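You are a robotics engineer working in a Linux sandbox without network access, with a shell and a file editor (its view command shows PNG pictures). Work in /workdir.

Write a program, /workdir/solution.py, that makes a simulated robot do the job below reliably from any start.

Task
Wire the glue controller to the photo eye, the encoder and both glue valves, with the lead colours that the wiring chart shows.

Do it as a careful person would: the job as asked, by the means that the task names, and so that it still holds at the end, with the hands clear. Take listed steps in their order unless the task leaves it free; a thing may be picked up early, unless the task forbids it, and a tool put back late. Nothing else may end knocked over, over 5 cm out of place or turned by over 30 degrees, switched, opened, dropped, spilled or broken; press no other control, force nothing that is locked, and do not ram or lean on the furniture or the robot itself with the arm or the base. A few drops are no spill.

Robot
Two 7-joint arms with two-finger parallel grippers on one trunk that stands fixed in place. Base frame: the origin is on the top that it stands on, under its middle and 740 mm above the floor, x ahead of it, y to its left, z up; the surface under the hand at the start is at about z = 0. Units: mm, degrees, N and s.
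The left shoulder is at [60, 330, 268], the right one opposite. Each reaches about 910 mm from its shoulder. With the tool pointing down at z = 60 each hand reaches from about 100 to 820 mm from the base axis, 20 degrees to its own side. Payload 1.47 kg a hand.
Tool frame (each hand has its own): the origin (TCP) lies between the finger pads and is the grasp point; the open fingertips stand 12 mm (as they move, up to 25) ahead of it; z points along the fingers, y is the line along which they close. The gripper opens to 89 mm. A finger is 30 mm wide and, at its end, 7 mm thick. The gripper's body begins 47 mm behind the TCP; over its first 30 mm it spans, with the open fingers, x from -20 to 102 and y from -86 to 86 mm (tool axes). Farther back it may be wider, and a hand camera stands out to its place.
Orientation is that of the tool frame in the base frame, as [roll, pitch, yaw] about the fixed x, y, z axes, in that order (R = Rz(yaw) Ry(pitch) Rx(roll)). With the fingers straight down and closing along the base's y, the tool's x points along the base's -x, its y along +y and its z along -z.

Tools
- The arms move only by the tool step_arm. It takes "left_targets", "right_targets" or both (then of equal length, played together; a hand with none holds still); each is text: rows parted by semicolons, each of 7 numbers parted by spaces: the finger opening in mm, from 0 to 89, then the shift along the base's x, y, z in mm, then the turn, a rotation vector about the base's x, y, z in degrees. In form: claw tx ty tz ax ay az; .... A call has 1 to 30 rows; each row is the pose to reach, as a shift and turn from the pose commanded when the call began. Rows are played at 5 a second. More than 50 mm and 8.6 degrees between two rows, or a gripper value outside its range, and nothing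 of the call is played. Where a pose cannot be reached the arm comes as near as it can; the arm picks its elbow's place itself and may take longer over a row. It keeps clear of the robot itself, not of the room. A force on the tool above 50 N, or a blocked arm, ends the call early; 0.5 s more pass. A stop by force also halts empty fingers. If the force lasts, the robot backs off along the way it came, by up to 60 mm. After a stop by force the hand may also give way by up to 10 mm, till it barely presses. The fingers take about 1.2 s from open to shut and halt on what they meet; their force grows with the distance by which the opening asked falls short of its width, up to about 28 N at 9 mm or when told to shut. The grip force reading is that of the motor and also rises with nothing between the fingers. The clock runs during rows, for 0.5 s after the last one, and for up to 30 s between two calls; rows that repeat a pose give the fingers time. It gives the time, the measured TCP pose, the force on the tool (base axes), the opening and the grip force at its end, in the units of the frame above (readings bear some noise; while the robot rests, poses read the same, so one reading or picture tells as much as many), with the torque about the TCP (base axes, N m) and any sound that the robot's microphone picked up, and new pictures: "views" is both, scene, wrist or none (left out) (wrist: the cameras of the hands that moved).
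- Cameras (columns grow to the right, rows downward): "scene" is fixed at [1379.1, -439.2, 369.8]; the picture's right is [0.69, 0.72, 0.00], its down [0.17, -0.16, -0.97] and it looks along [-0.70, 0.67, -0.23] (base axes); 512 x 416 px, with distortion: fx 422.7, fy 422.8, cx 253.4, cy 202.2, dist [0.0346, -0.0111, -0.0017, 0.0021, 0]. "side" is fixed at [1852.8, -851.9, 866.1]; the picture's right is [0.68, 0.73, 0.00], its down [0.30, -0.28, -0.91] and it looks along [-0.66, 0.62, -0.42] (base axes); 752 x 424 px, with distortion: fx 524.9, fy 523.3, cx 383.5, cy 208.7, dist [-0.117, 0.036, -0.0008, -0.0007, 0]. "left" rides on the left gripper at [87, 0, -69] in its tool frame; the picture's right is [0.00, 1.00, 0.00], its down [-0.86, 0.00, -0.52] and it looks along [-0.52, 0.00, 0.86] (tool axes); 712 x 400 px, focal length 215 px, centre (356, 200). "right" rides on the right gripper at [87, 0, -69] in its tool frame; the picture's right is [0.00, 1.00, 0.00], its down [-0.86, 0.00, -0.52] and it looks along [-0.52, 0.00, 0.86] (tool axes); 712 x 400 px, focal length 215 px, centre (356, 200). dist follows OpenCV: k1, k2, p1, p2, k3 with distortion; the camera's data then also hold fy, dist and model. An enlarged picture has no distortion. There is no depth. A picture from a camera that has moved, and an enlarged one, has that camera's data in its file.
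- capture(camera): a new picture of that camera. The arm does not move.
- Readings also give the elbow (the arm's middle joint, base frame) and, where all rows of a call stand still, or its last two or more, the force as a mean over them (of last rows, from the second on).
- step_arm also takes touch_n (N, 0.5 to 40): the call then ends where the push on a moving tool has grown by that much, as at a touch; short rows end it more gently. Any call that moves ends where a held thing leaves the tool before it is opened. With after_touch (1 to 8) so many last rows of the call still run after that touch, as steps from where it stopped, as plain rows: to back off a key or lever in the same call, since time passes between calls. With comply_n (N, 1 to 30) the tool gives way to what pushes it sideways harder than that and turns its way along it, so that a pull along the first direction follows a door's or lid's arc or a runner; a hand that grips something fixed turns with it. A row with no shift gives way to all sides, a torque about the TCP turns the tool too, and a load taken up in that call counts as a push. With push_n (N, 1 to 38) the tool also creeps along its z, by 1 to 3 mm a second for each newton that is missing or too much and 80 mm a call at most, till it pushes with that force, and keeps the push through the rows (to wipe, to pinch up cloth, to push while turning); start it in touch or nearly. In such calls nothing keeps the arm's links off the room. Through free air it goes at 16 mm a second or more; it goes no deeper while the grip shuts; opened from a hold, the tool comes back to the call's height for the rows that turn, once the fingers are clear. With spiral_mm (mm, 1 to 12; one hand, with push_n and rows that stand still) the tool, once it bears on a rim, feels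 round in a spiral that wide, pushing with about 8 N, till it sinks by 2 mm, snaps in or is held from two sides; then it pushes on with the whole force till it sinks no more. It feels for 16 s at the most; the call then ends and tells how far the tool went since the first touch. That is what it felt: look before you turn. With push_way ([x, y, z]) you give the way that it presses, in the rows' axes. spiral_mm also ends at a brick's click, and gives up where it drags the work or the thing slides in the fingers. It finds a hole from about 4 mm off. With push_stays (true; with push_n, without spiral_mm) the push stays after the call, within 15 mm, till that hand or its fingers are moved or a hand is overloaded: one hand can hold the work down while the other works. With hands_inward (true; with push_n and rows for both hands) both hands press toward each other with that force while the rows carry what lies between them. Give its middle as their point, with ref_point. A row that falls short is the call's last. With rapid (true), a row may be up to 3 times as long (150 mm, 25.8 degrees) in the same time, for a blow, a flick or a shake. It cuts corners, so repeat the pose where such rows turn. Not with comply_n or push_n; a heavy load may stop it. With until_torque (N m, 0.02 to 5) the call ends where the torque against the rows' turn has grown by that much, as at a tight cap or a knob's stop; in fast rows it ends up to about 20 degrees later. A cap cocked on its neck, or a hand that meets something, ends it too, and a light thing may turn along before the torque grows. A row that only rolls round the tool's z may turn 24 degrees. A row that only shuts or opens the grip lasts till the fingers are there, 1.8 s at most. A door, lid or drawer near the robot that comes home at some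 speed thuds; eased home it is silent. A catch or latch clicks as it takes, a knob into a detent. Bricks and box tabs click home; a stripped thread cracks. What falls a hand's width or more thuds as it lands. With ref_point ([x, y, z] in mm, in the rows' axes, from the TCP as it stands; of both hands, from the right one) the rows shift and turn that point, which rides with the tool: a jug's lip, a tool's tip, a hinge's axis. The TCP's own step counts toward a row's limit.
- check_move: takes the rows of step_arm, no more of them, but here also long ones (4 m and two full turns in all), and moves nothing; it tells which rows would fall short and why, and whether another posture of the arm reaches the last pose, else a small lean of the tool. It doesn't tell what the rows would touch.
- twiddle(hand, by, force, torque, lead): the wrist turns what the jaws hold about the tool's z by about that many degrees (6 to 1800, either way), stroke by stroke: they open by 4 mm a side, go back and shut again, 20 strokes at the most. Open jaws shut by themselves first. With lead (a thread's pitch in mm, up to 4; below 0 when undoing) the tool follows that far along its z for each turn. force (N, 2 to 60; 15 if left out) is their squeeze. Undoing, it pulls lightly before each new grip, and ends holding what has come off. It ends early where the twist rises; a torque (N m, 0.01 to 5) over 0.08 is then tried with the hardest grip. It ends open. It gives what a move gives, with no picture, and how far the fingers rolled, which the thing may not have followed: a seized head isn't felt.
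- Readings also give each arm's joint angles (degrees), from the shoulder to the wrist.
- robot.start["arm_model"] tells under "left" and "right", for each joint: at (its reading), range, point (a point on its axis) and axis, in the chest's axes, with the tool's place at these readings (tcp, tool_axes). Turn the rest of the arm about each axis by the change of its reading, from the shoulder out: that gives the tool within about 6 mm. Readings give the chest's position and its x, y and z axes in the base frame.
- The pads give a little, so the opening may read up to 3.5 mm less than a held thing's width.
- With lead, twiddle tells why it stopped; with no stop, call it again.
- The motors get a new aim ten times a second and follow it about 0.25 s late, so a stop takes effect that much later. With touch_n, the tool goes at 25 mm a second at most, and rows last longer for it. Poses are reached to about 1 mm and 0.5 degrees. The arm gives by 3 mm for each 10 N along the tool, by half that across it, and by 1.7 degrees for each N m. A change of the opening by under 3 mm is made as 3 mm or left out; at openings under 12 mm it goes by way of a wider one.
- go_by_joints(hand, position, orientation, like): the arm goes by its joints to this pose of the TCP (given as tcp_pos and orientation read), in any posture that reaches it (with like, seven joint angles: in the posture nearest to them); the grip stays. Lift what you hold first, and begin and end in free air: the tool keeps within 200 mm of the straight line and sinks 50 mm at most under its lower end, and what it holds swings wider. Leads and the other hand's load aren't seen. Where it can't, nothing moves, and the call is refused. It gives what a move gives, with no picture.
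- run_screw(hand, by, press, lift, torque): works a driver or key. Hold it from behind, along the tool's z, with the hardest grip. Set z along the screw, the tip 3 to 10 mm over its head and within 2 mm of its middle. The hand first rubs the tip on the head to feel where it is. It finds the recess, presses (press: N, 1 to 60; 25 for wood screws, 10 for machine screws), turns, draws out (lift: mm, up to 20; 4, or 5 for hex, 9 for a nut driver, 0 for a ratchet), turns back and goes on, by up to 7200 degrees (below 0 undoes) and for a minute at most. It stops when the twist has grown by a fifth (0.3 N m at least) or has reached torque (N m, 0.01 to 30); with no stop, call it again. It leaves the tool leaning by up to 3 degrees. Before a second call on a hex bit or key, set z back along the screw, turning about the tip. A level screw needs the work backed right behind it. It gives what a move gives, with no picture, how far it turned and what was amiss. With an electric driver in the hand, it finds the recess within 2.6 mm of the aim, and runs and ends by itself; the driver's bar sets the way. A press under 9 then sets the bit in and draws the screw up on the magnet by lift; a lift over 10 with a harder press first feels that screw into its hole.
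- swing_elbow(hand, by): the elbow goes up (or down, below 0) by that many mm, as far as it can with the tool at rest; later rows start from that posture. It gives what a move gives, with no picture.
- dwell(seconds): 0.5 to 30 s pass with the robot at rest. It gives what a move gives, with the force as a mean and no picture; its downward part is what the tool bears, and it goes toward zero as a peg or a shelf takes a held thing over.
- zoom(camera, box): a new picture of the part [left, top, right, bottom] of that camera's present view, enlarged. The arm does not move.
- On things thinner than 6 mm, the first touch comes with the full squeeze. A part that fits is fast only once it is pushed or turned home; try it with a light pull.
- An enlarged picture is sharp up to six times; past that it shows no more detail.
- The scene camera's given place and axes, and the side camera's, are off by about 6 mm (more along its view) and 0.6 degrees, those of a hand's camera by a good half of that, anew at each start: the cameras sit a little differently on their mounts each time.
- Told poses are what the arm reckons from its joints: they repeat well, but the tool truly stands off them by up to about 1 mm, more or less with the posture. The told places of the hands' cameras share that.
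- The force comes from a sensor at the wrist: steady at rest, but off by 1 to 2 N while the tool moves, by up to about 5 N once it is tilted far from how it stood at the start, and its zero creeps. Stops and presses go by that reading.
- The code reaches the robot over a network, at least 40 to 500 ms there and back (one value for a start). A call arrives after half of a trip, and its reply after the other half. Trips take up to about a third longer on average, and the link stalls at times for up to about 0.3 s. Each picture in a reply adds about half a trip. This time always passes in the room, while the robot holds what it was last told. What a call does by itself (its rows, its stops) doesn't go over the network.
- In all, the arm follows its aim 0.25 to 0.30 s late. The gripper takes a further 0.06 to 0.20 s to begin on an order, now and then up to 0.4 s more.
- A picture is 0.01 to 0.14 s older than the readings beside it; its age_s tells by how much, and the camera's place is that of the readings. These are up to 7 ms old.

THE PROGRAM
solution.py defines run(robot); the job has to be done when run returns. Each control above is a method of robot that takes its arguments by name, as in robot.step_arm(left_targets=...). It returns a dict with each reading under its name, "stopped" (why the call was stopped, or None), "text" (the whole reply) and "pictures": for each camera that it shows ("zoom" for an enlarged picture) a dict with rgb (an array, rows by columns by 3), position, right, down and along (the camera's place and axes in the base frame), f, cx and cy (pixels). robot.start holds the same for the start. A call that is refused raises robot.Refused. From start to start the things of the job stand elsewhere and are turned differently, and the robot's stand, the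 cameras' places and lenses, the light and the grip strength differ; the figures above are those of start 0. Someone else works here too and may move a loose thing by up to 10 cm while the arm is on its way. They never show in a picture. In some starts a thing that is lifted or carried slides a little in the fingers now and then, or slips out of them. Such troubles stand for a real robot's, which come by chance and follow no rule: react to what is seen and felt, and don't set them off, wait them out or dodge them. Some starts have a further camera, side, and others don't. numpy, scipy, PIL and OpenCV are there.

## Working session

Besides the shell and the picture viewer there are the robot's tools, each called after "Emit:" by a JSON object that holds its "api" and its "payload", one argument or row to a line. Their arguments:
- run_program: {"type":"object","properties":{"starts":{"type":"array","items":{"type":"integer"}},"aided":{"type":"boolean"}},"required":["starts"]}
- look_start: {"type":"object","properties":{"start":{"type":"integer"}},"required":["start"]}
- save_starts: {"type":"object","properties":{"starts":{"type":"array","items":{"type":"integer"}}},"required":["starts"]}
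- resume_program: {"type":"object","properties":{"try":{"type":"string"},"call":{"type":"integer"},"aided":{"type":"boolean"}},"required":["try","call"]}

Start 0 reads:
t: 0.0
left_tcp_pos: [363.9, 285.1, 310.7]
left_orientation: [179.9, -0.1, -179.8]
left_ft_force: [0.0, 0.0, 0.0]
left_moment: [0.0, 0.0, 0.0]
left_grip_width: 88.8
left_gripper_force: 0.1
left_joint angles: [67.4, -48.7, -39.3, 131.8, -28.4, 89.8, -140.6]
left_elbow: [17.0, 521.0, 492.1]
right_tcp_pos: [388.5, -48.9, 300.8]
right_orientation: [180.0, 0.0, 180.0]
right_ft_force: [0.0, 0.0, 0.0]
right_moment: [0.0, 0.0, 0.0]
right_grip_width: 88.8
right_gripper_force: 0.2
right_joint angles: [36.3, -9.1, 3.9, 114.7, 0.6, 74.4, -139.9]
right_elbow: [62.0, -324.0, 566.1]
chest position: [-0.0, 0.0, 268.1]
chest axes: [[1.0, -0.0004, 0.0], [0.0004, 1.0, 0.0], [0.0, 0.0, 1.0]]
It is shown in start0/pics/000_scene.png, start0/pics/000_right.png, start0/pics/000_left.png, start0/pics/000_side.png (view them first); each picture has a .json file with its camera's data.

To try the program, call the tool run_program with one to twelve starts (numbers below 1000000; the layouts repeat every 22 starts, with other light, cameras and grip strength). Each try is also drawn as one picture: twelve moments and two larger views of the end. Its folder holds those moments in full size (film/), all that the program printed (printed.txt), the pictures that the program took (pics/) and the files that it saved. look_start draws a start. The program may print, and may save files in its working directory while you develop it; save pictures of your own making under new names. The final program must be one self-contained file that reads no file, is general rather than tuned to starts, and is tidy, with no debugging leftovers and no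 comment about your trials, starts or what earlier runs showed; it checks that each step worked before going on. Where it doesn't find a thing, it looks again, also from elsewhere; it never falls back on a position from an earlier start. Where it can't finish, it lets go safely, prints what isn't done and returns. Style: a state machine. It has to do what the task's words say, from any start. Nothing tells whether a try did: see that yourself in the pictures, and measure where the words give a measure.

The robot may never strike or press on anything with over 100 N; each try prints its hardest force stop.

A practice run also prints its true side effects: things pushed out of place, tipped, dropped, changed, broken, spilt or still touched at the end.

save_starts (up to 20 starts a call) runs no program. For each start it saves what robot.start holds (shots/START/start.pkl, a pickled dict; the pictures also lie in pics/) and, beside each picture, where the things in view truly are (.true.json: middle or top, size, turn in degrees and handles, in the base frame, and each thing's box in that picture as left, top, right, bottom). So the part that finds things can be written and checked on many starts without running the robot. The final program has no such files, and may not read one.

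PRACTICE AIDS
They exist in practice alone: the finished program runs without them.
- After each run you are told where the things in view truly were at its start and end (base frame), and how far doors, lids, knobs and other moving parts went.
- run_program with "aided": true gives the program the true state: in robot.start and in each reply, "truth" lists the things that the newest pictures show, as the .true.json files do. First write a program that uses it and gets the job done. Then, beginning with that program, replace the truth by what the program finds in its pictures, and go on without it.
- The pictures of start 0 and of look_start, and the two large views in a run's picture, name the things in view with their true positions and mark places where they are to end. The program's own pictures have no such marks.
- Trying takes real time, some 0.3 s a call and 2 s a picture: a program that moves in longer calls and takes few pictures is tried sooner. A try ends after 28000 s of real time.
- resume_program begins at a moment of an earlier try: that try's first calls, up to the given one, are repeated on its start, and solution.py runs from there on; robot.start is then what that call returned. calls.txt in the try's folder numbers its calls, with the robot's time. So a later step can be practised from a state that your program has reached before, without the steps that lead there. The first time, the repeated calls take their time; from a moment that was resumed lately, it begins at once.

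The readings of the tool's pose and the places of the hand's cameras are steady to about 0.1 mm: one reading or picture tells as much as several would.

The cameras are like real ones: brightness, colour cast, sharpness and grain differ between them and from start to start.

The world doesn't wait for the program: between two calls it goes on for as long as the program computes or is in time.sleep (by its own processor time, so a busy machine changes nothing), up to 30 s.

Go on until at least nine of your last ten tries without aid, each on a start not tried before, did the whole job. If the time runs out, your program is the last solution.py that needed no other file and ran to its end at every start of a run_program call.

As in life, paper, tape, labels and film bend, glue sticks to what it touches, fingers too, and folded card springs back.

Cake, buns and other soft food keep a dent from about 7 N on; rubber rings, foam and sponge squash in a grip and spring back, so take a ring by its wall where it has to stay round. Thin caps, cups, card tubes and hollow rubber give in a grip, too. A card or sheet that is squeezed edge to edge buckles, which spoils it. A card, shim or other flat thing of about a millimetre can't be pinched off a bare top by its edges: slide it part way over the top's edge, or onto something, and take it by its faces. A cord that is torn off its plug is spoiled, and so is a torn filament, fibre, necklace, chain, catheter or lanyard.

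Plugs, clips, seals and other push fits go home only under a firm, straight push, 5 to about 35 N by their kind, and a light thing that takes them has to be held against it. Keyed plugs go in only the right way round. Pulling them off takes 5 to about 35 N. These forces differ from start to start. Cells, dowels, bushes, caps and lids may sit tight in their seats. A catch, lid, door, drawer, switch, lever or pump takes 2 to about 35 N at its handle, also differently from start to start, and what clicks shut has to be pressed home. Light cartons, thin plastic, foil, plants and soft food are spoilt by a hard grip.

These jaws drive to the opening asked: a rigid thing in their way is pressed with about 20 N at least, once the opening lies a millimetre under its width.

```bash
cd /workdir && ls -laR . | head -50 && cat start0/pics/*.json
```

```text
.:
total 16
drwxr-xr-x  4 agent agent 4096 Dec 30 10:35 .
drwxr-xr-x 22 root  root  4096 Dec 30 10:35 ..
drwxr-xr-x  2 agent agent 4096 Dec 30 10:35 pics
drwxr-xr-x  3 agent agent 4096 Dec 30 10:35 start0

./pics:
total 8
drwxr-xr-x 2 agent agent 4096 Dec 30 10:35 .
drwxr-xr-x 4 agent agent 4096 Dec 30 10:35 ..

./start0:
total 12
drwxr-xr-x 3 agent agent 4096 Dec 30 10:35 .
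drwxr-xr-x 4 agent agent 4096 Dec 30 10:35 ..
drwxr-xr-x 2 agent agent 4096 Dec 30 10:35 pics

./start0/pics:
total 1676
drwxr-xr-x 2 agent agent   4096 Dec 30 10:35 .
drwxr-xr-x 3 agent agent   4096 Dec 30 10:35 ..
-rw-r--r-- 1 agent agent    192 Jan  1  1970 000_left.json
-rw-r--r-- 1 agent agent 416875 Jan  1  1970 000_left.png
-rw-r--r-- 1 agent agent    194 Jan  1  1970 000_right.json
-rw-r--r-- 1 agent agent 472693 Jan  1  1970 000_right.png
-rw-r--r-- 1 agent agent    274 Jan  1  1970 000_scene.json
-rw-r--r-- 1 agent agent 332139 Jan  1  1970 000_scene.png
-rw-r--r-- 1 agent agent    274 Jan  1  1970 000_side.json
-rw-r--r-- 1 agent agent 460231 Jan  1  1970 000_side.png
{"position": [277.5, 284.6, 379.2], "right": [-0.0022, 1.0, 0.0022], "down": [0.8564, 0.0008, 0.5163], "along": [0.5163, 0.0031, -0.8564], "f": 215.4, "cx": 356.0, "cy": 200.0, "age_s": 0.031}{"position": [301.4, -49.1, 370.3], "right": [0.0014, 1.0, -0.0007], "down": [0.8557, -0.0009, 0.5174], "along": [0.5174, -0.0014, -0.8557], "f": 215.4, "cx": 356.0, "cy": 200.0, "age_s": 0.051}{"position": [1379.1, -439.2, 369.8], "right": [0.691, 0.7228, 0.0], "down": [0.1694, -0.1619, -0.9722], "along": [-0.7027, 0.6718, -0.2343], "f": 422.7, "cx": 253.4, "cy": 202.2, "fy": 422.8, "dist": [0.0346, -0.0111, -0.0017, 0.0021, 0], "model": "radial", "age_s": 0.094}{"position": [1852.8, -851.9, 866.1], "right": [0.6826, 0.7308, 0.0], "down": [0.3045, -0.2844, -0.9091], "along": [-0.6643, 0.6206, -0.4166], "f": 524.9, "cx": 383.5, "cy": 208.7, "fy": 523.3, "dist": [-0.117, 0.036, -0.0008, -0.0007, 0], "model": "radial", "age_s": 0.067}
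```

View /workdir/start0/pics/000_scene.png

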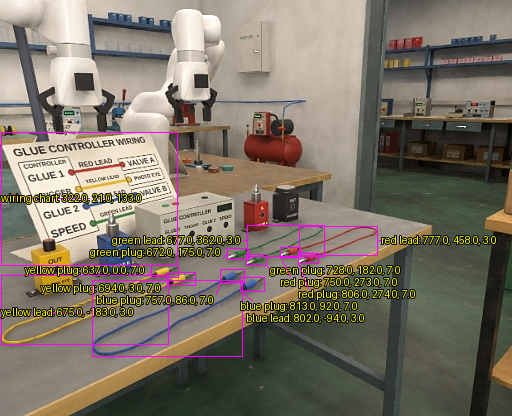

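View /workdir/start0/pics/000_right.png

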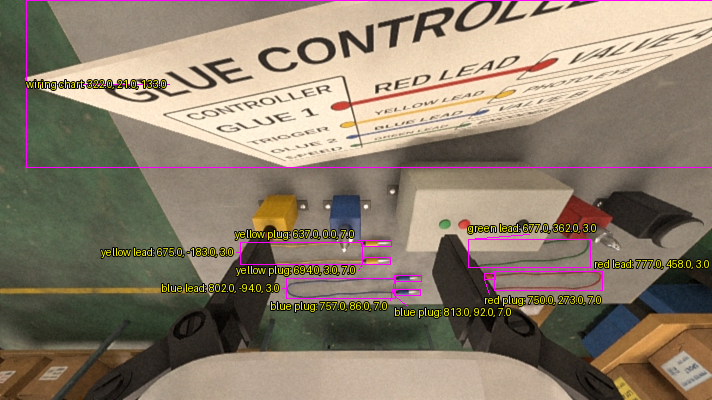

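View /workdir/start0/pics/000_left.png

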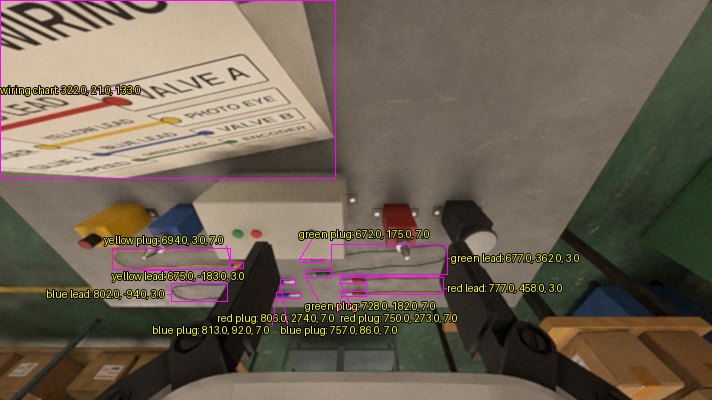

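View /workdir/start0/pics/000_side.png

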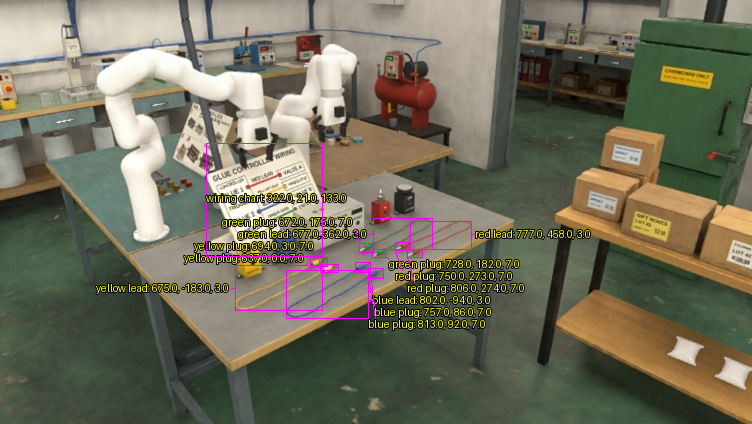

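Emit:
{"api": "save_starts", "payload": {
  "starts": [0,1,2,3,4,5,6,7,8,9,10,11,12,13,14,15,16,17,18,19]
}}

```text
shots/0: start.pkl, pics/000_scene.true.json, pics/000_right.true.json, pics/000_left.true.json, pics/000_side.true.json
shots/1: start.pkl, pics/000_scene.true.json, pics/000_right.true.json, pics/000_left.true.json, pics/000_side.true.json
shots/2: start.pkl, pics/000_scene.true.json, pics/000_right.true.json, pics/000_left.true.json, pics/000_side.true.json
shots/3: start.pkl, pics/000_scene.true.json, pics/000_right.true.json, pics/000_left.true.json, pics/000_side.true.json
shots/4: start.pkl, pics/000_scene.true.json, pics/000_right.true.json, pics/000_left.true.json, pics/000_side.true.json
shots/5: start.pkl, pics/000_scene.true.json, pics/000_right.true.json, pics/000_left.true.json, pics/000_side.true.json
shots/6: start.pkl, pics/000_scene.true.json, pics/000_right.true.json, pics/000_left.true.json, pics/000_side.true.json
shots/7: start.pkl, pics/000_scene.true.json, pics/000_right.true.json, pics/000_left.true.json, pics/000_side.true.json
start 8: the simulator could not run this start; take another
shots/9: start.pkl, pics/000_scene.true.json, pics/000_right.true.json, pics/000_left.true.json, pics/000_side.true.json
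shots/10: start.pkl, pics/000_scene.true.json, pics/000_right.true.json, pics/000_left.true.json, pics/000_side.true.json
shots/11: start.pkl, pics/000_scene.true.json, pics/000_right.true.json, pics/000_left.true.json, pics/000_side.true.json
shots/12: start.pkl, pics/000_scene.true.json, pics/000_right.true.json, pics/000_left.true.json, pics/000_side.true.json
shots/13: start.pkl, pics/000_scene.true.json, pics/000_right.true.json, pics/000_left.true.json, pics/000_side.true.json
shots/14: start.pkl, pics/000_scene.true.json, pics/000_right.true.json, pics/000_left.true.json, pics/000_side.true.json
shots/15: start.pkl, pics/000_scene.true.json, pics/000_right.true.json, pics/000_left.true.json, pics/000_side.true.json
shots/16: start.pkl, pics/000_scene.true.json, pics/000_right.true.json, pics/000_left.true.json, pics/000_side.true.json
shots/17: start.pkl, pics/000_scene.true.json, pics/000_right.true.json, pics/000_left.true.json, pics/000_side.true.json
shots/18: start.pkl, pics/000_scene.true.json, pics/000_right.true.json, pics/000_left.true.json, pics/000_side.true.json
shots/19: start.pkl, pics/000_scene.true.json, pics/000_right.true.json, pics/000_left.true.json, pics/000_side.true.json
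```

```bash
cd /workdir && nproc && free -g && python3 -c "import cv2, numpy, scipy, PIL; print(cv2.__version__, numpy.__version__, scipy.__version__, PIL.__version__)"; python3 --version; pip list 2>/dev/null
```

```text
2
               total        used        free      shared  buff/cache   available
Mem:               3           0           3           0           0           3
Swap:              0           0           0
4.12.0 2.3.5 1.16.1 12.3.0
Python 3.13.15
```

```bash
cd /workdir && ls shots/0 shots/0/pics && cat shots/0/pics/000_scene.true.json && python3 -c "
import pickle
d=pickle.load(open('shots/0/start.pkl','rb'))
for k,v in d.items():
    if k=='pictures':
        for c,p in v.items(): print(c,{a:(b.shape if hasattr(b,'shape') else b) for a,b in p.items()})
    else: print(k,':',v)
"
```

```text
shots/0:
pics
start.pkl

shots/0/pics:
000_left.json
000_left.png
000_left.true.json
000_right.json
000_right.png
000_right.true.json
000_scene.json
000_scene.png
000_scene.true.json
000_side.json
000_side.png
000_side.true.json
{"time_s": 0.0, "things": [{"name": "yellow lead", "centre": [675.0, -183.0, 3.0], "corners": [[662.0, -312.0, 2.0], [703.0, -311.0, 2.0], [695.0, -29.0, 7.0], [639.0, -32.0, 7.0]], "top_z": 7.0, "box": [1, 275, 168, 344]}, {"name": "yellow plug", "centre": [637.0, 0.0, 7.0], "size": [14.0, 14.0, 68.0], "yaw": -145.0, "tilt": 90, "foot_top_z": [0.0, 14.0], "box": [151, 265, 178, 277]}, {"name": "yellow plug", "centre": [694.0, 3.0, 7.0], "size": [14.0, 14.0, 68.0], "yaw": 1.0, "tilt": 90, "foot_top_z": [0.0, 14.0], "box": [167, 272, 195, 285]}, {"name": "green lead", "centre": [677.0, 362.0, 3.0], "corners": [[668.0, 207.0, 7.0], [724.0, 214.0, 7.0], [678.0, 496.0, 2.0], [635.0, 485.0, 2.0]], "top_z": 7.0, "box": [247, 225, 324, 256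]}, {"name": "green plug", "centre": [672.0, 175.0, 7.0], "size": [14.0, 14.0, 68.0], "yaw": -36.0, "tilt": 90, "foot_top_z": [0.0, 14.0], "box": [227, 248, 248, 259]}, {"name": "green plug", "centre": [728.0, 182.0, 7.0], "size": [14.0, 14.0, 68.0], "yaw": -168.0, "tilt": 90, "foot_top_z": [0.0, 14.0], "box": [246, 254, 266, 265]}, {"name": "red lead", "centre": [777.0, 458.0, 3.0], "corners": [[750.0, 305.0, 7.0], [806.0, 306.0, 7.0], [796.0, 586.0, 2.0], [756.0, 587.0, 2.0]], "top_z": 7.0, "box": [299, 226, 377, 255]}, {"name": "red plug", "centre": [750.0, 273.0, 7.0], "size": [14.0, 14.0, 68.0], "yaw": -177.0, "tilt": 90, "foot_top_z": [0.0, 14.0], "box": [280, 247, 300, 257]}, {"name": "red plug", "centre": [806.0, 274.0, 7.0], "size": [14.0, 14.0, 68.0], "yaw": -175.0, "tilt": 90, "foot_top_z": [0.0, 14.0], "box": [298, 253, 318, 263]}, {"name": "blue lead", "centre": [802.0, -94.0, 3.0], "corners": [[793.0, -225.0, 2.0], [833.0, -220.0, 2.0], [816.0, 60.0, 7.0], [760.0, 55.0, 7.0]], "top_z": 7.0, "box": [92, 280, 242, 356]}, {"name": "blue plug", "centre": [757.0, 86.0, 7.0], "size": [14.0, 14.0, 68.0], "yaw": 3.0, "tilt": 90, "foot_top_z": [0.0, 14.0], "box": [220, 269, 244, 282]}, {"name": "blue plug", "centre": [813.0, 92.0, 7.0], "size": [14.0, 14.0, 68.0], "yaw": -47.0, "tilt": 90, "foot_top_z": [0.0, 14.0], "box": [240, 277, 264, 291]}, {"name": "wiring chart", "centre": [322.0, 21.0, 133.0], "size": [420.0, 193.0, 265.0], "yaw": 101.0, "tilt": 0, "foot_top_z": [0.0, 265.0], "box": [1, 132, 177, 265]}]}stopped : None
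text : t: 0.0
left_tcp_pos: [363.9, 285.1, 310.7]
left_orientation: [179.9, -0.1, -179.8]
left_ft_force: [0.0, 0.0, 0.0]
left_moment: [0.0, 0.0, 0.0]
left_grip_width: 88.8
left_gripper_force: 0.1
left_joint angles: [67.4, -48.7, -39.3, 131.8, -28.4, 89.8, -140.6]
left_elbow: [17.0, 521.0, 492.1]
right_tcp_pos: [388.5, -48.9, 300.8]
right_orientation: [180.0, 0.0, 180.0]
right_ft_force: [0.0, 0.0, 0.0]
right_moment: [0.0, 0.0, 0.0]
right_grip_width: 88.8
right_gripper_force: 0.2
right_joint angles: [36.3, -9.1, 3.9, 114.7, 0.6, 74.4, -139.9]
right_elbow: [62.0, -324.0, 566.1]
chest position: [-0.0, 0.0, 268.1]
chest axes: [[1.0, -0.0004, 0.0], [0.0004, 1.0, 0.0], [0.0, 0.0, 1.0]]
t : 0.0
left_tcp_pos : [363.9, 285.1, 310.7]
left_orientation : [179.9, -0.1, -179.8]
left_ft_force : [0.0, 0.0, 0.0]
left_moment : [0.0, 0.0, 0.0]
left_grip_width : 88.8
left_gripper_force : 0.1
left_joint angles : [67.4, -48.7, -39.3, 131.8, -28.4, 89.8, -140.6]
left_elbow : [17.0, 521.0, 492.1]
right_tcp_pos : [388.5, -48.9, 300.8]
right_orientation : [180.0, 0.0, 180.0]
right_ft_force : [0.0, 0.0, 0.0]
right_moment : [0.0, 0.0, 0.0]
right_grip_width : 88.8
right_gripper_force : 0.2
right_joint angles : [36.3, -9.1, 3.9, 114.7, 0.6, 74.4, -139.9]
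right_elbow : [62.0, -324.0, 566.1]
chest position : [-0.0, 0.0, 268.1]
chest axes : [[1.0, -0.0004, 0.0], [0.0004, 1.0, 0.0], [0.0, 0.0, 1.0]]
scene {'position': (3,), 'right': (3,), 'down': (3,), 'along': (3,), 'f': 422.7, 'cx': 253.4, 'cy': 202.2, 'fy': 422.8, 'dist': (5,), 'model': 'radial', 'age_s': 0.094, 'rgb': (416, 512, 3)}
right {'position': (3,), 'right': (3,), 'down': (3,), 'along': (3,), 'f': 215.4, 'cx': 356.0, 'cy': 200.0, 'age_s': 0.051, 'rgb': (400, 712, 3)}
left {'position': (3,), 'right': (3,), 'down': (3,), 'along': (3,), 'f': 215.4, 'cx': 356.0, 'cy': 200.0, 'age_s': 0.031, 'rgb': (400, 712, 3)}
side {'position': (3,), 'right': (3,), 'down': (3,), 'along': (3,), 'f': 524.9, 'cx': 383.5, 'cy': 208.7, 'fy': 523.3, 'dist': (5,), 'model': 'radial', 'age_s': 0.067, 'rgb': (424, 752, 3)}
arm_model : {'left': {'at': [67.4, -48.69, -39.28, 131.81, -28.42, 89.78, -140.58], 'range': [[-175.0, 175.0], [-116.0, 118.0], [-175.0, 175.0], [-3.0, 181.0], [-175.0, 175.0], [-95.0, 178.0], [-175.0, 175.0]], 'point': [[60.0, 330.0, 0.0], [60.0, 330.0, 0.0], [-24.6, 533.2, 193.4], [16.4, 521.2, 224.0], [305.3, 332.8, 289.9], [305.3, 332.8, 289.9], [364.0, 284.9, 192.6]], 'axis': [[0.0, 0.0, -1.0], [0.9232, 0.3844, 0.0], [0.2887, -0.6935, -0.6601], [0.554, 0.6833, -0.4755], [-0.7745, 0.6326, 0.0067], [0.6326, 0.7745, 0.0005], [0.0019, -0.0021, 1.0]], 'slides': [False, False, False, False, False, False, False], 'tcp': [363.7, 285.2, 42.8], 'tool_axes': [[-1.0, -0.0032, 0.0019], [-0.0032, 1.0, 0.0021], [-0.0019, 0.0021, -1.0]]}, 'right': {'at': [36.33, -9.07, 3.93, 114.71, 0.63, 74.36, -139.94], 'range': [[-175.0, 175.0], [-116.0, 118.0], [-175.0, 175.0], [-3.0, 181.0], [-175.0, 175.0], [-95.0, 178.0], [-175.0, 175.0]], 'point': [[60.0, -330.0, 0.0], [60.0, -330.0, 0.0], [22.8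, -357.4, 289.4], [62.3, -323.8, 297.6], [330.3, -97.5, 279.8], [330.3, -97.5, 279.8], [388.5, -48.7, 182.7]], 'axis': [[0.0, 0.0, 1.0], [-0.5925, 0.8056, 0.0], [-0.1269, -0.0934, 0.9875], [-0.6456, 0.7636, -0.0108], [0.7372, 0.6194, -0.27], [-0.6433, 0.7656, -0.0002], [-0.0002, -0.0005, -1.0]], 'slides': [False, False, False, False, False, False, False], 'tcp': [388.4, -48.8, 32.9], 'tool_axes': [[-1.0, 0.0003, 0.0002], [0.0003, 1.0, -0.0005], [-0.0002, -0.0005, -1.0]]}}
```

Emit:
{"api": "save_starts", "payload": {
  "starts": [20,21,30]
}}

```text
shots/20: start.pkl, pics/000_scene.true.json, pics/000_right.true.json, pics/000_left.true.json, pics/000_side.true.json
shots/21: start.pkl, pics/000_scene.true.json, pics/000_right.true.json, pics/000_left.true.json, pics/000_side.true.json
shots/30: start.pkl, pics/000_scene.true.json, pics/000_right.true.json, pics/000_left.true.json, pics/000_side.true.json
```

```bash
cd /workdir && mkdir -p dev view && cat > dev/mont.py <<'E'
import pickle,sys,numpy as np,cv2,os
starts=sorted(int(s) for s in os.listdir('shots'))
def load(s): return pickle.load(open(f'shots/{s}/start.pkl','rb'))
for cam in ['scene','side','right','left']:
    ims=[]
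    for s in starts:
        d=load(s)
        if cam not in d['pictures']: print(s,'no',cam); continue
        im=d['pictures'][cam]['rgb'][:,:,::-1].copy()
        cv2.putText(im,str(s),(5,25),0,0.9,(0,255,255),2)
        ims.append(im)
    H=max(i.shape[0] for i in ims);W=max(i.shape[1] for i in ims)
    print(cam,set(i.shape for i in ims))
    ims=[np.pad(i,((0,H-i.shape[0]),(0,W-i.shape[1]),(0,0))) for i in ims]
    nc=3 if cam=='scene' else 2
    per=nc*3 if cam=='scene' else 8
    for k in range(0,len(ims),per):
        sub=ims[k:k+per]
        while len(sub)%nc: sub.append(np.zeros_like(ims[0]))
        cv2.imwrite(f'view/m_{cam}_{k//per}.jpg',np.vstack([np.hstack(sub[r:r+nc]) for r in range(0,len(sub),nc)]),[1,90])
for s in starts:
    d=load(s)
    print(s,d['left_tcp_pos'],d['right_tcp_pos'],d['chest position'],d['pictures']['scene']['position'].round(),d['pictures']['side']['position'].round() if 'side' in d['pictures'] else None, d['pictures']['left']['f'],d['arm_model']['left']['point'][0])
E
python3 dev/mont.py; ls view
```

```text
scene {(416, 512, 3)}
side {(424, 752, 3)}
right {(400, 712, 3)}
left {(400, 712, 3)}
0 [363.9, 285.1, 310.7] [388.5, -48.9, 300.8] [-0.0, 0.0, 268.1] [1379. -439.  370.] [1853. -852.  866.] 215.4 [60.0, 330.0, 0.0]
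1 [330.8, 210.0, 359.0] [549.8, -330.6, 357.0] [-0.1, -0.0, 267.9] [1365.  948.  882.] [1526. -796.  630.] 215.4 [60.0, 330.0, 0.0]
2 [288.8, 659.0, 341.0] [377.7, -100.8, 301.2] [-0.1, -0.0, 268.1] [1542. -471. 1009.] [1378. -480.  430.] 215.4 [60.0, 330.0, 0.0]
3 [381.1, 262.3, 350.7] [484.5, -95.9, 371.9] [0.0, -0.1, 267.9] [1419. 1081.  835.] [1222. -553.  410.] 215.4 [60.0, 330.0, 0.0]
4 [311.3, 237.9, 397.3] [376.0, -108.9, 322.6] [0.1, -0.1, 268.1] [1287. -287.  348.] [ 645.  421. 1048.] 215.4 [60.0, 330.0, 0.0]
5 [327.8, 214.7, 378.4] [550.0, -331.2, 357.1] [-0.1, 0.2, 268.0] [1663. -884. 1222.] [1235. -458.  777.] 215.4 [60.0, 330.0, 0.0]
6 [392.8, 296.4, 322.6] [317.7, -38.2, 400.1] [0.1, -0.0, 268.2] [1395. 1065.  691.] [1122.  257. 1378.] 215.4 [60.0, 330.0, 0.0]
7 [327.9, 214.4, 384.7] [389.0, -46.3, 299.2] [-0.1, -0.0, 268.0] [1480.  986.  707.] [1007.  -28. 1039.] 215.4 [60.0, 330.0, 0.0]
9 [373.4, 274.4, 333.7] [433.8, -330.3, 332.3] [0.1, 0.1, 268.0] [1583. -666.  831.] [1345. 1242.  478.] 215.4 [60.0, 330.0, 0.0]
10 [333.4, 205.1, 350.6] [382.3, -86.4, 298.3] [0.0, 0.0, 268.2] [1327. -225.  772.] [1841. -527. 1227.] 215.4 [60.0, 330.0, 0.0]
11 [350.6, 301.8, 376.2] [317.9, -45.2, 381.6] [-0.1, -0.2, 268.0] [1174. -467.  652.] [1582. -976. 1022.] 215.4 [60.0, 330.0, 0.0]
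12 [428.2, 244.1, 391.9] [434.4, -330.6, 357.0] [-0.0, 0.1, 268.0] [1301. -669.  378.] [1362. 1212.  440.] 215.4 [60.0, 330.0, 0.0]
13 [398.1, 236.2, 322.4] [318.4, -34.5, 388.4] [-0.1, -0.1, 268.1] [1730. -808. 1099.] [1261. -380.  700.] 215.4 [60.0, 330.0, 0.0]
14 [396.5, 238.6, 291.4] [379.6, -95.8, 327.0] [0.1, -0.1, 267.9] [1250. -413.  667.] [ 944.  207. 1077.] 215.4 [60.0, 330.0, 0.0]
15 [365.5, 283.7, 396.8] [389.3, -41.5, 299.0] [0.1, 0.0, 268.0] [1455. -836.  559.] [1160.  928.  463.] 215.4 [60.0, 330.0, 0.0]
16 [332.9, 207.4, 362.6] [550.2, -330.6, 357.2] [-0.1, -0.0, 268.0] [1231. -413.  812.] [1650. -798. 1300.] 215.4 [60.0, 330.0, 0.0]
17 [366.3, 283.5, 390.5] [381.0, -91.9, 347.8] [0.2, 0.1, 268.0] [1200.  643.  766.] [1613. 1056. 1235.] 215.4 [60.0, 330.0, 0.0]
18 [494.8, 418.8, 314.5] [549.7, -330.8, 314.4] [-0.0, 0.0, 268.2] [1455. -667.  926.] [ 870. -160. 1086.] 215.4 [60.0, 330.0, 0.0]
19 [393.4, 244.0, 296.6] [434.2, -330.7, 296.9] [-0.0, 0.1, 267.8] [1278. -499.  710.] [1900. -948.  867.] 215.4 [60.0, 330.0, 0.0]
20 [423.7, 342.1, 299.5] [404.4, -534.8, 297.9] [-0.1, 0.1, 268.0] [1358.  559.  843.] [1811.  954. 1292.] 215.4 [60.0, 330.0, 0.0]
21 [386.5, 254.3, 349.8] [379.1, -94.9, 343.3] [0.0, -0.0, 268.0] [1579. -674.  554.] [ 831.  152. 1094.] 215.4 [60.0, 330.0, 0.0]
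30 [310.1, 239.2, 383.4] [433.6, -329.9, 357.2] [0.1, 0.1, 268.1] [1490. -656.  919.] [1.041e+03 1.000e+00 1.092e+03] 215.4 [60.0, 330.0, 0.0]
m_left_0.jpg
m_left_1.jpg
m_left_2.jpg
m_right_0.jpg
m_right_1.jpg
m_right_2.jpg
m_scene_0.jpg
m_scene_1.jpg
m_scene_2.jpg
m_side_0.jpg
m_side_1.jpg
m_side_2.jpg
```

View /workdir/view/m_scene_0.jpg

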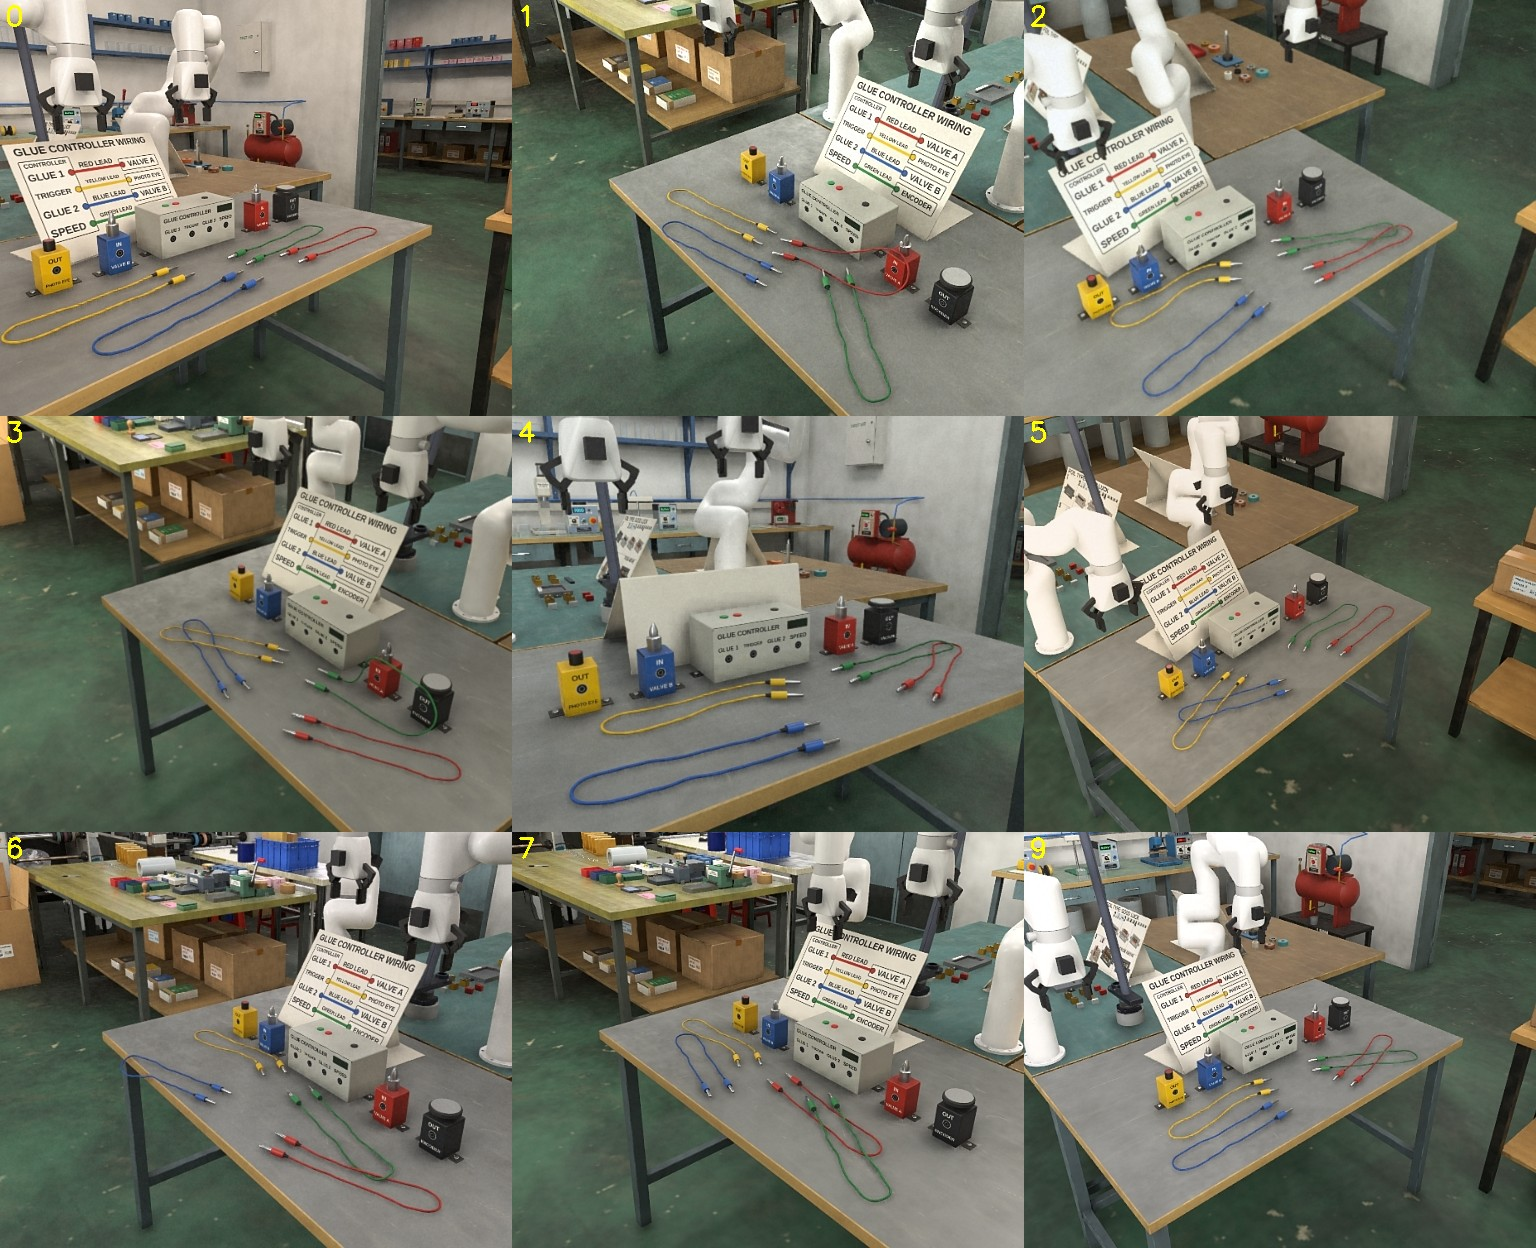

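View /workdir/view/m_scene_1.jpg

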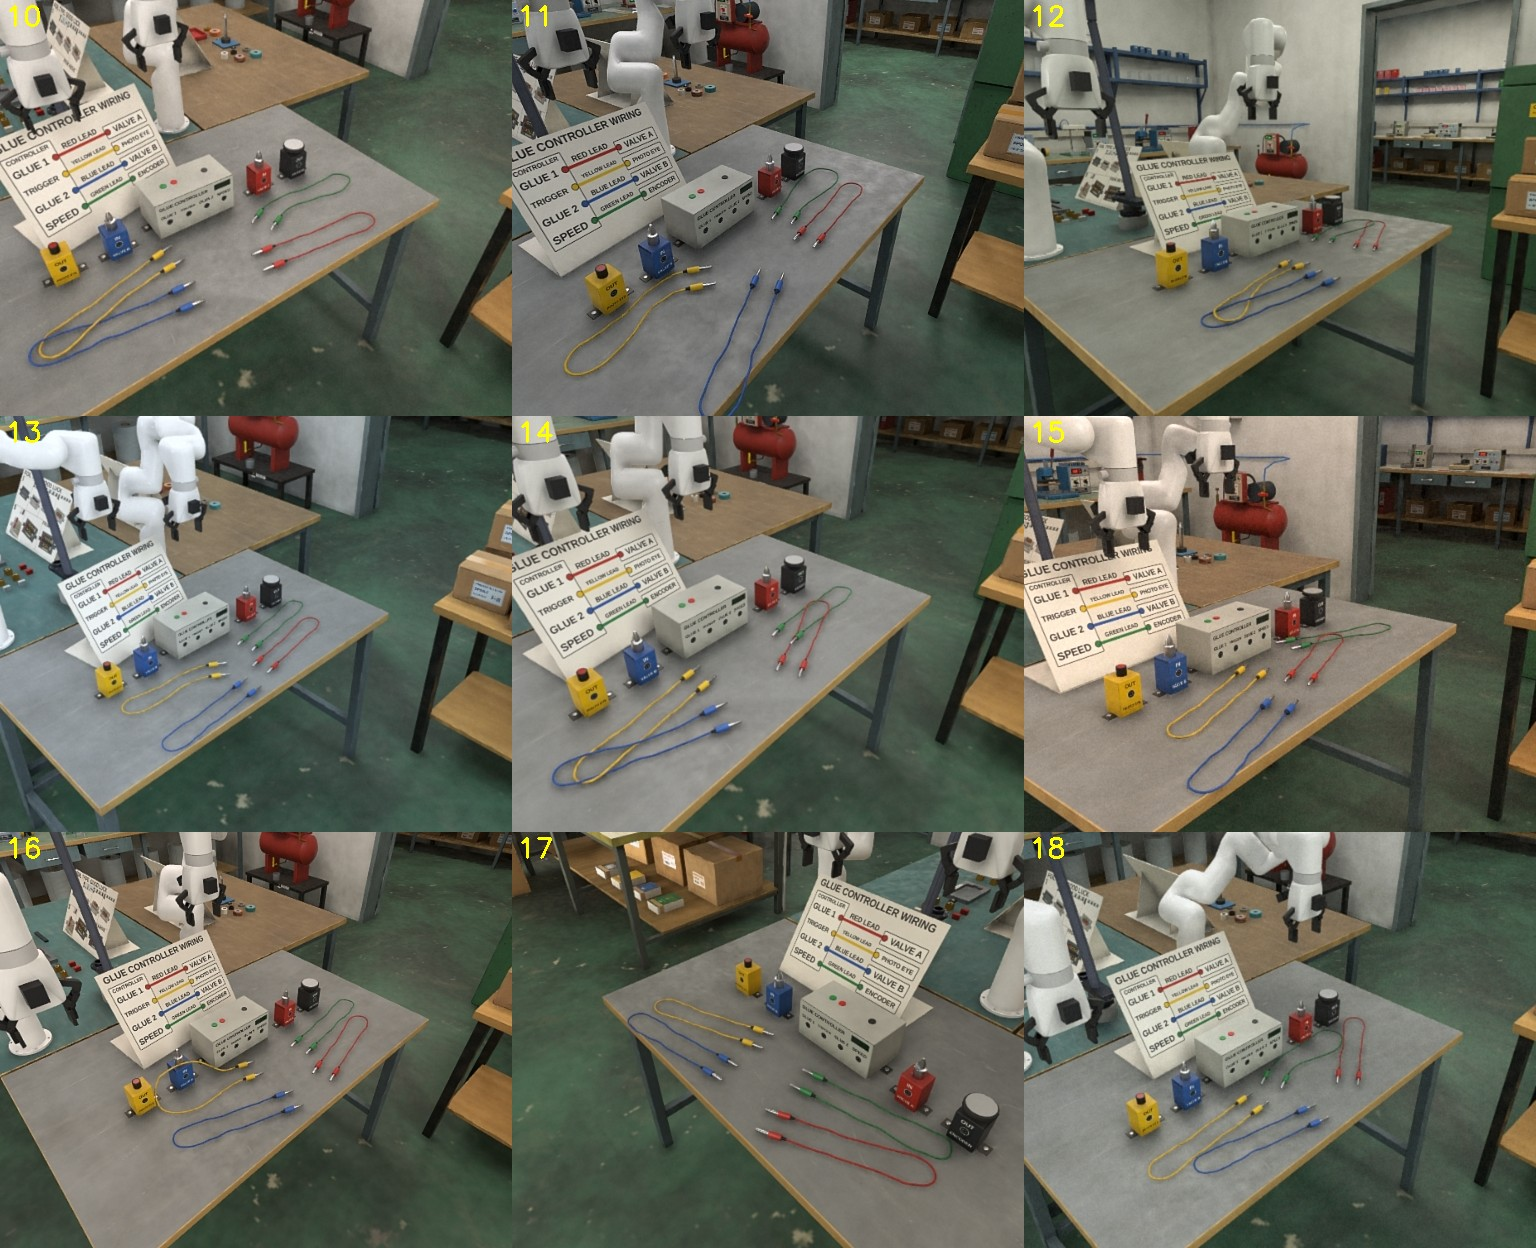

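View /workdir/view/m_side_0.jpg

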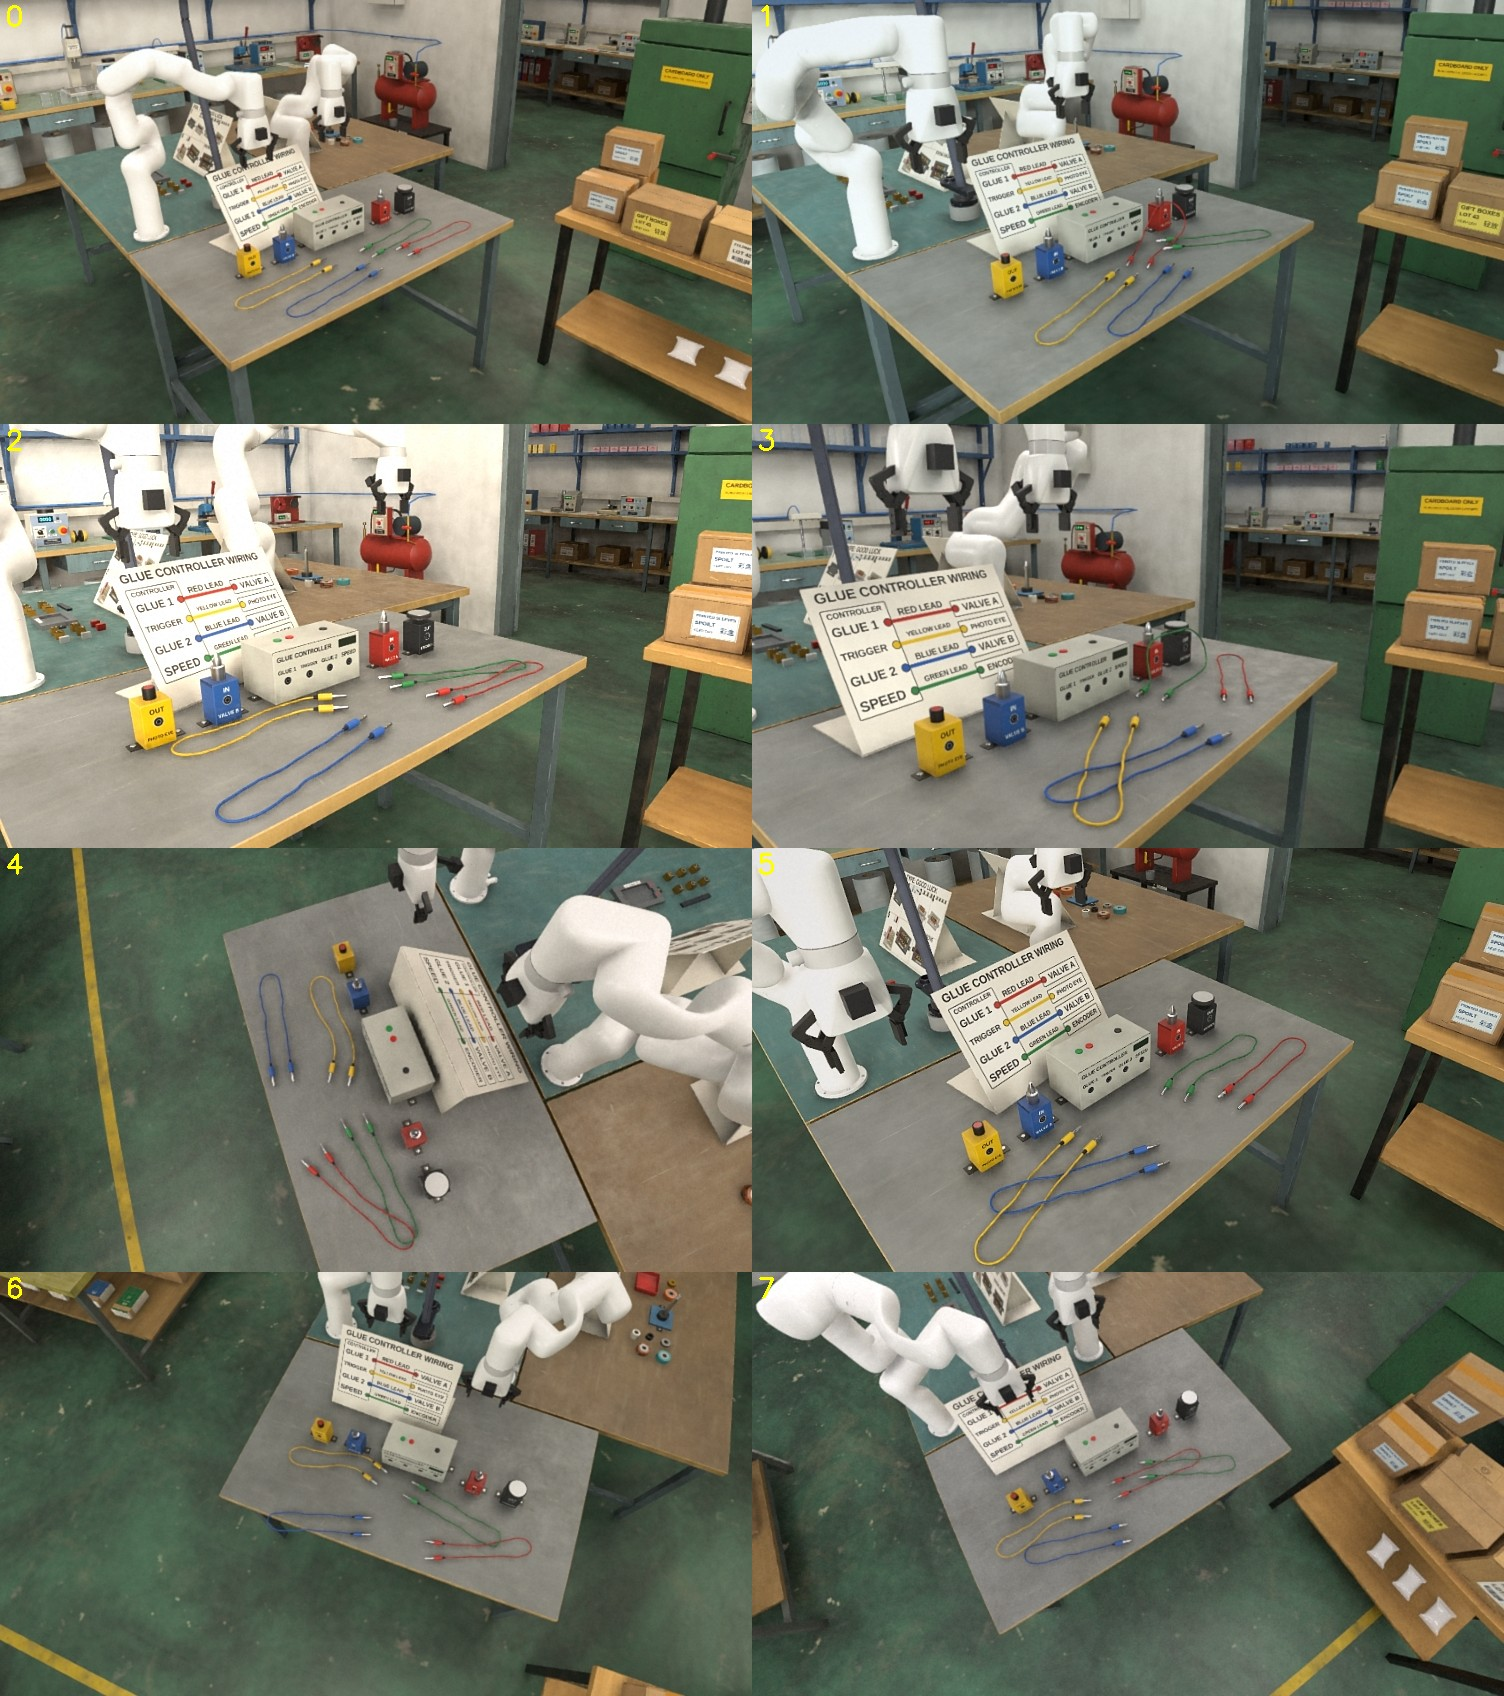

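```bash
cd /workdir && cat > dev/truth.py <<'E'
import json,glob,os,numpy as np
def truth(s):
    out={}
    for f in glob.glob(f'shots/{s}/pics/*.true.json'):
        for t in json.load(open(f))['things']:
            out[(t['name'],tuple(t['centre']))]=t
    return list(out.values())
if __name__=='__main__':
    for s in sorted(int(s) for s in os.listdir('shots')):
        T=truth(s)
        line=f'{s}: '
        for t in sorted(T,key=lambda t:t['name']):
            if 'plug' in t['name']:
                lead=[l for l in T if l['name']==t['name'].replace('plug','lead')][0]
                c=np.array(t['centre']); cs=np.array(lead['corners']); e=cs[np.argmin(np.linalg.norm(cs-c,axis=1))]
                d=c-e
                line+=f"{t['name'][0]}({c[0]:.0f},{c[1]:.0f},{c[2]:.0f},{np.degrees(np.arctan2(d[1],d[0])):.0f}) "
            elif 'lead' not in t['name']: line+=f"[{t['name']} {t['centre'][:2]} {t['yaw']}] "
        print(line)
E
python3 dev/truth.py
```

```text
0: b(757,86,7,96) b(813,92,7,95) g(672,175,7,-83) g(728,182,7,-83) r(750,273,7,-90) r(806,274,7,-90) [wiring chart [322.0, 21.0] 101.0] y(637,0,7,94) y(694,3,7,92) 
1: b(751,156,7,104) b(805,170,7,104) g(630,295,7,-120) g(678,266,7,-121) r(648,118,7,-60) r(696,146,7,-60) [wiring chart [288.0, 101.0] 90.0] y(667,32,7,104) y(722,45,7,103) 
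2: b(741,88,7,99) b(795,97,7,101) g(629,302,7,-120) g(680,281,7,-104) r(763,299,7,-104) r(813,287,7,-94) [wiring chart [318.0, 52.0] 102.0] y(617,132,7,51) y(661,98,7,53) 
3: b(789,203,7,85) b(843,202,7,76) g(604,305,7,-76) g(659,320,7,-76) r(755,391,7,-59) r(803,418,7,-60) [wiring chart [312.0, -5.0] 91.0] y(636,143,7,116) y(682,175,7,118) 
4: b(791,76,7,83) b(847,68,7,81) g(639,292,7,-85) g(698,286,7,-79) r(768,330,7,-74) r(822,347,7,-63) [wiring chart [295.0, 126.0] 89.0] y(638,145,7,60) y(687,116,7,59) 
5: b(750,53,7,66) b(798,33,7,70) g(649,232,7,-68) g(701,252,7,-68) r(758,320,7,-86) r(814,323,7,-86) [wiring chart [316.0, 87.0] 99.0] y(612,-32,7,101) y(664,-14,7,103) 
6: b(778,47,7,107) b(833,65,7,106) g(604,192,7,-103) g(659,181,7,-103) r(773,301,7,-78) r(822,318,7,-68) [wiring chart [311.0, -11.0] 88.0] y(586,40,7,70) y(639,21,7,70) 
7: b(781,43,7,72) b(834,26,7,72) g(635,249,7,-117) g(685,224,7,-116) r(639,119,7,-97) r(695,113,7,-97) [wiring chart [293.0, -25.0] 89.0] y(638,-17,7,63) y(688,-44,7,62) 
9: b(738,46,7,92) b(794,48,7,90) g(657,316,7,-112) g(705,286,7,-116) r(763,299,7,-79) r(818,316,7,-81) [wiring chart [314.0, 140.0] 101.0] y(634,102,7,70) y(687,84,7,72) 
10: b(737,5,7,86) b(792,-3,7,79) g(641,287,7,-64) g(692,312,7,-64) r(753,223,7,-97) r(808,216,7,-97) [wiring chart [336.0, -26.0] 105.0] y(613,14,7,103) y(666,18,7,96) 
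11: b(744,44,7,110) b(796,64,7,112) g(628,281,7,-76) g(683,295,7,-76) r(731,244,7,-85) r(787,249,7,-85) [wiring chart [285.0, -12.0] 91.0] y(617,-15,7,54) y(663,-49,7,52) 
12: b(772,53,7,85) b(830,45,7,81) g(604,293,7,-72) g(657,312,7,-72) r(741,315,7,-70) r(793,335,7,-70) [wiring chart [297.0, 81.0] 93.0] y(674,63,7,95) y(716,77,7,81) 
13: b(791,91,7,94) b(846,95,7,94) g(640,252,7,-79) g(695,263,7,-79) r(754,207,7,-79) r(809,218,7,-79) [wiring chart [328.0, 28.0] 100.0] y(672,104,7,58) y(720,73,7,58) 
14: b(745,-27,7,77) b(802,-42,7,68) g(658,286,7,-77) g(717,294,7,-81) r(752,187,7,-66) r(804,207,7,-64) [wiring chart [313.0, -4.0] 99.0] y(619,13,7,97) y(675,12,7,95) 
15: b(762,5,7,102) b(816,17,7,103) g(575,316,7,-112) g(630,311,7,-108) r(719,139,7,-72) r(773,156,7,-72) [wiring chart [274.0, -26.0] 89.0] y(605,99,7,103) y(660,112,7,102) 
16: b(775,115,7,70) b(828,97,7,70) g(649,312,7,-81) g(704,321,7,-81) r(771,270,7,-75) r(825,284,7,-76) [wiring chart [305.0, 78.0] 95.0] y(614,116,7,72) y(668,99,7,72) 
17: b(771,2,7,101) b(826,13,7,101) g(648,177,7,-76) g(702,192,7,-75) r(786,208,7,-62) r(835,233,7,-64) [wiring chart [313.0, 1.0] 89.0] y(637,-23,7,112) y(690,-3,7,110) 
18: b(778,128,7,77) b(832,114,7,77) g(613,146,7,-64) g(663,171,7,-64) r(750,294,7,-56) r(796,326,7,-55) [wiring chart [295.0, 129.0] 93.0] y(637,43,7,94) y(694,47,7,94) 
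19: b(754,105,7,74) b(808,88,7,74) g(599,164,7,-81) g(655,173,7,-79) r(738,284,7,-110) r(791,265,7,-110) [wiring chart [312.0, 87.0] 98.0] y(639,-30,7,92) y(695,-29,7,92) 
20: b(783,-9,7,70) b(835,-28,7,72) g(673,116,7,-90) g(729,117,7,-90) r(764,342,7,-75) r(818,356,7,-76) [wiring chart [302.0, -20.0] 84.0] y(614,-18,7,55) y(660,-50,7,55) 
21: b(757,-16,7,67) b(808,-39,7,66) g(629,294,7,-68) g(681,315,7,-68) r(717,184,7,-101) r(772,174,7,-101) [wiring chart [300.0, 30.0] 97.0] y(602,57,7,88) y(658,55,7,88) 
30: b(742,139,7,105) b(795,154,7,106) g(652,301,7,-56) g(698,332,7,-56) r(753,300,7,-86) r(809,303,7,-86) [wiring chart [312.0, 52.0] 95.0] y(626,121,7,101) y(681,133,7,101) 
```

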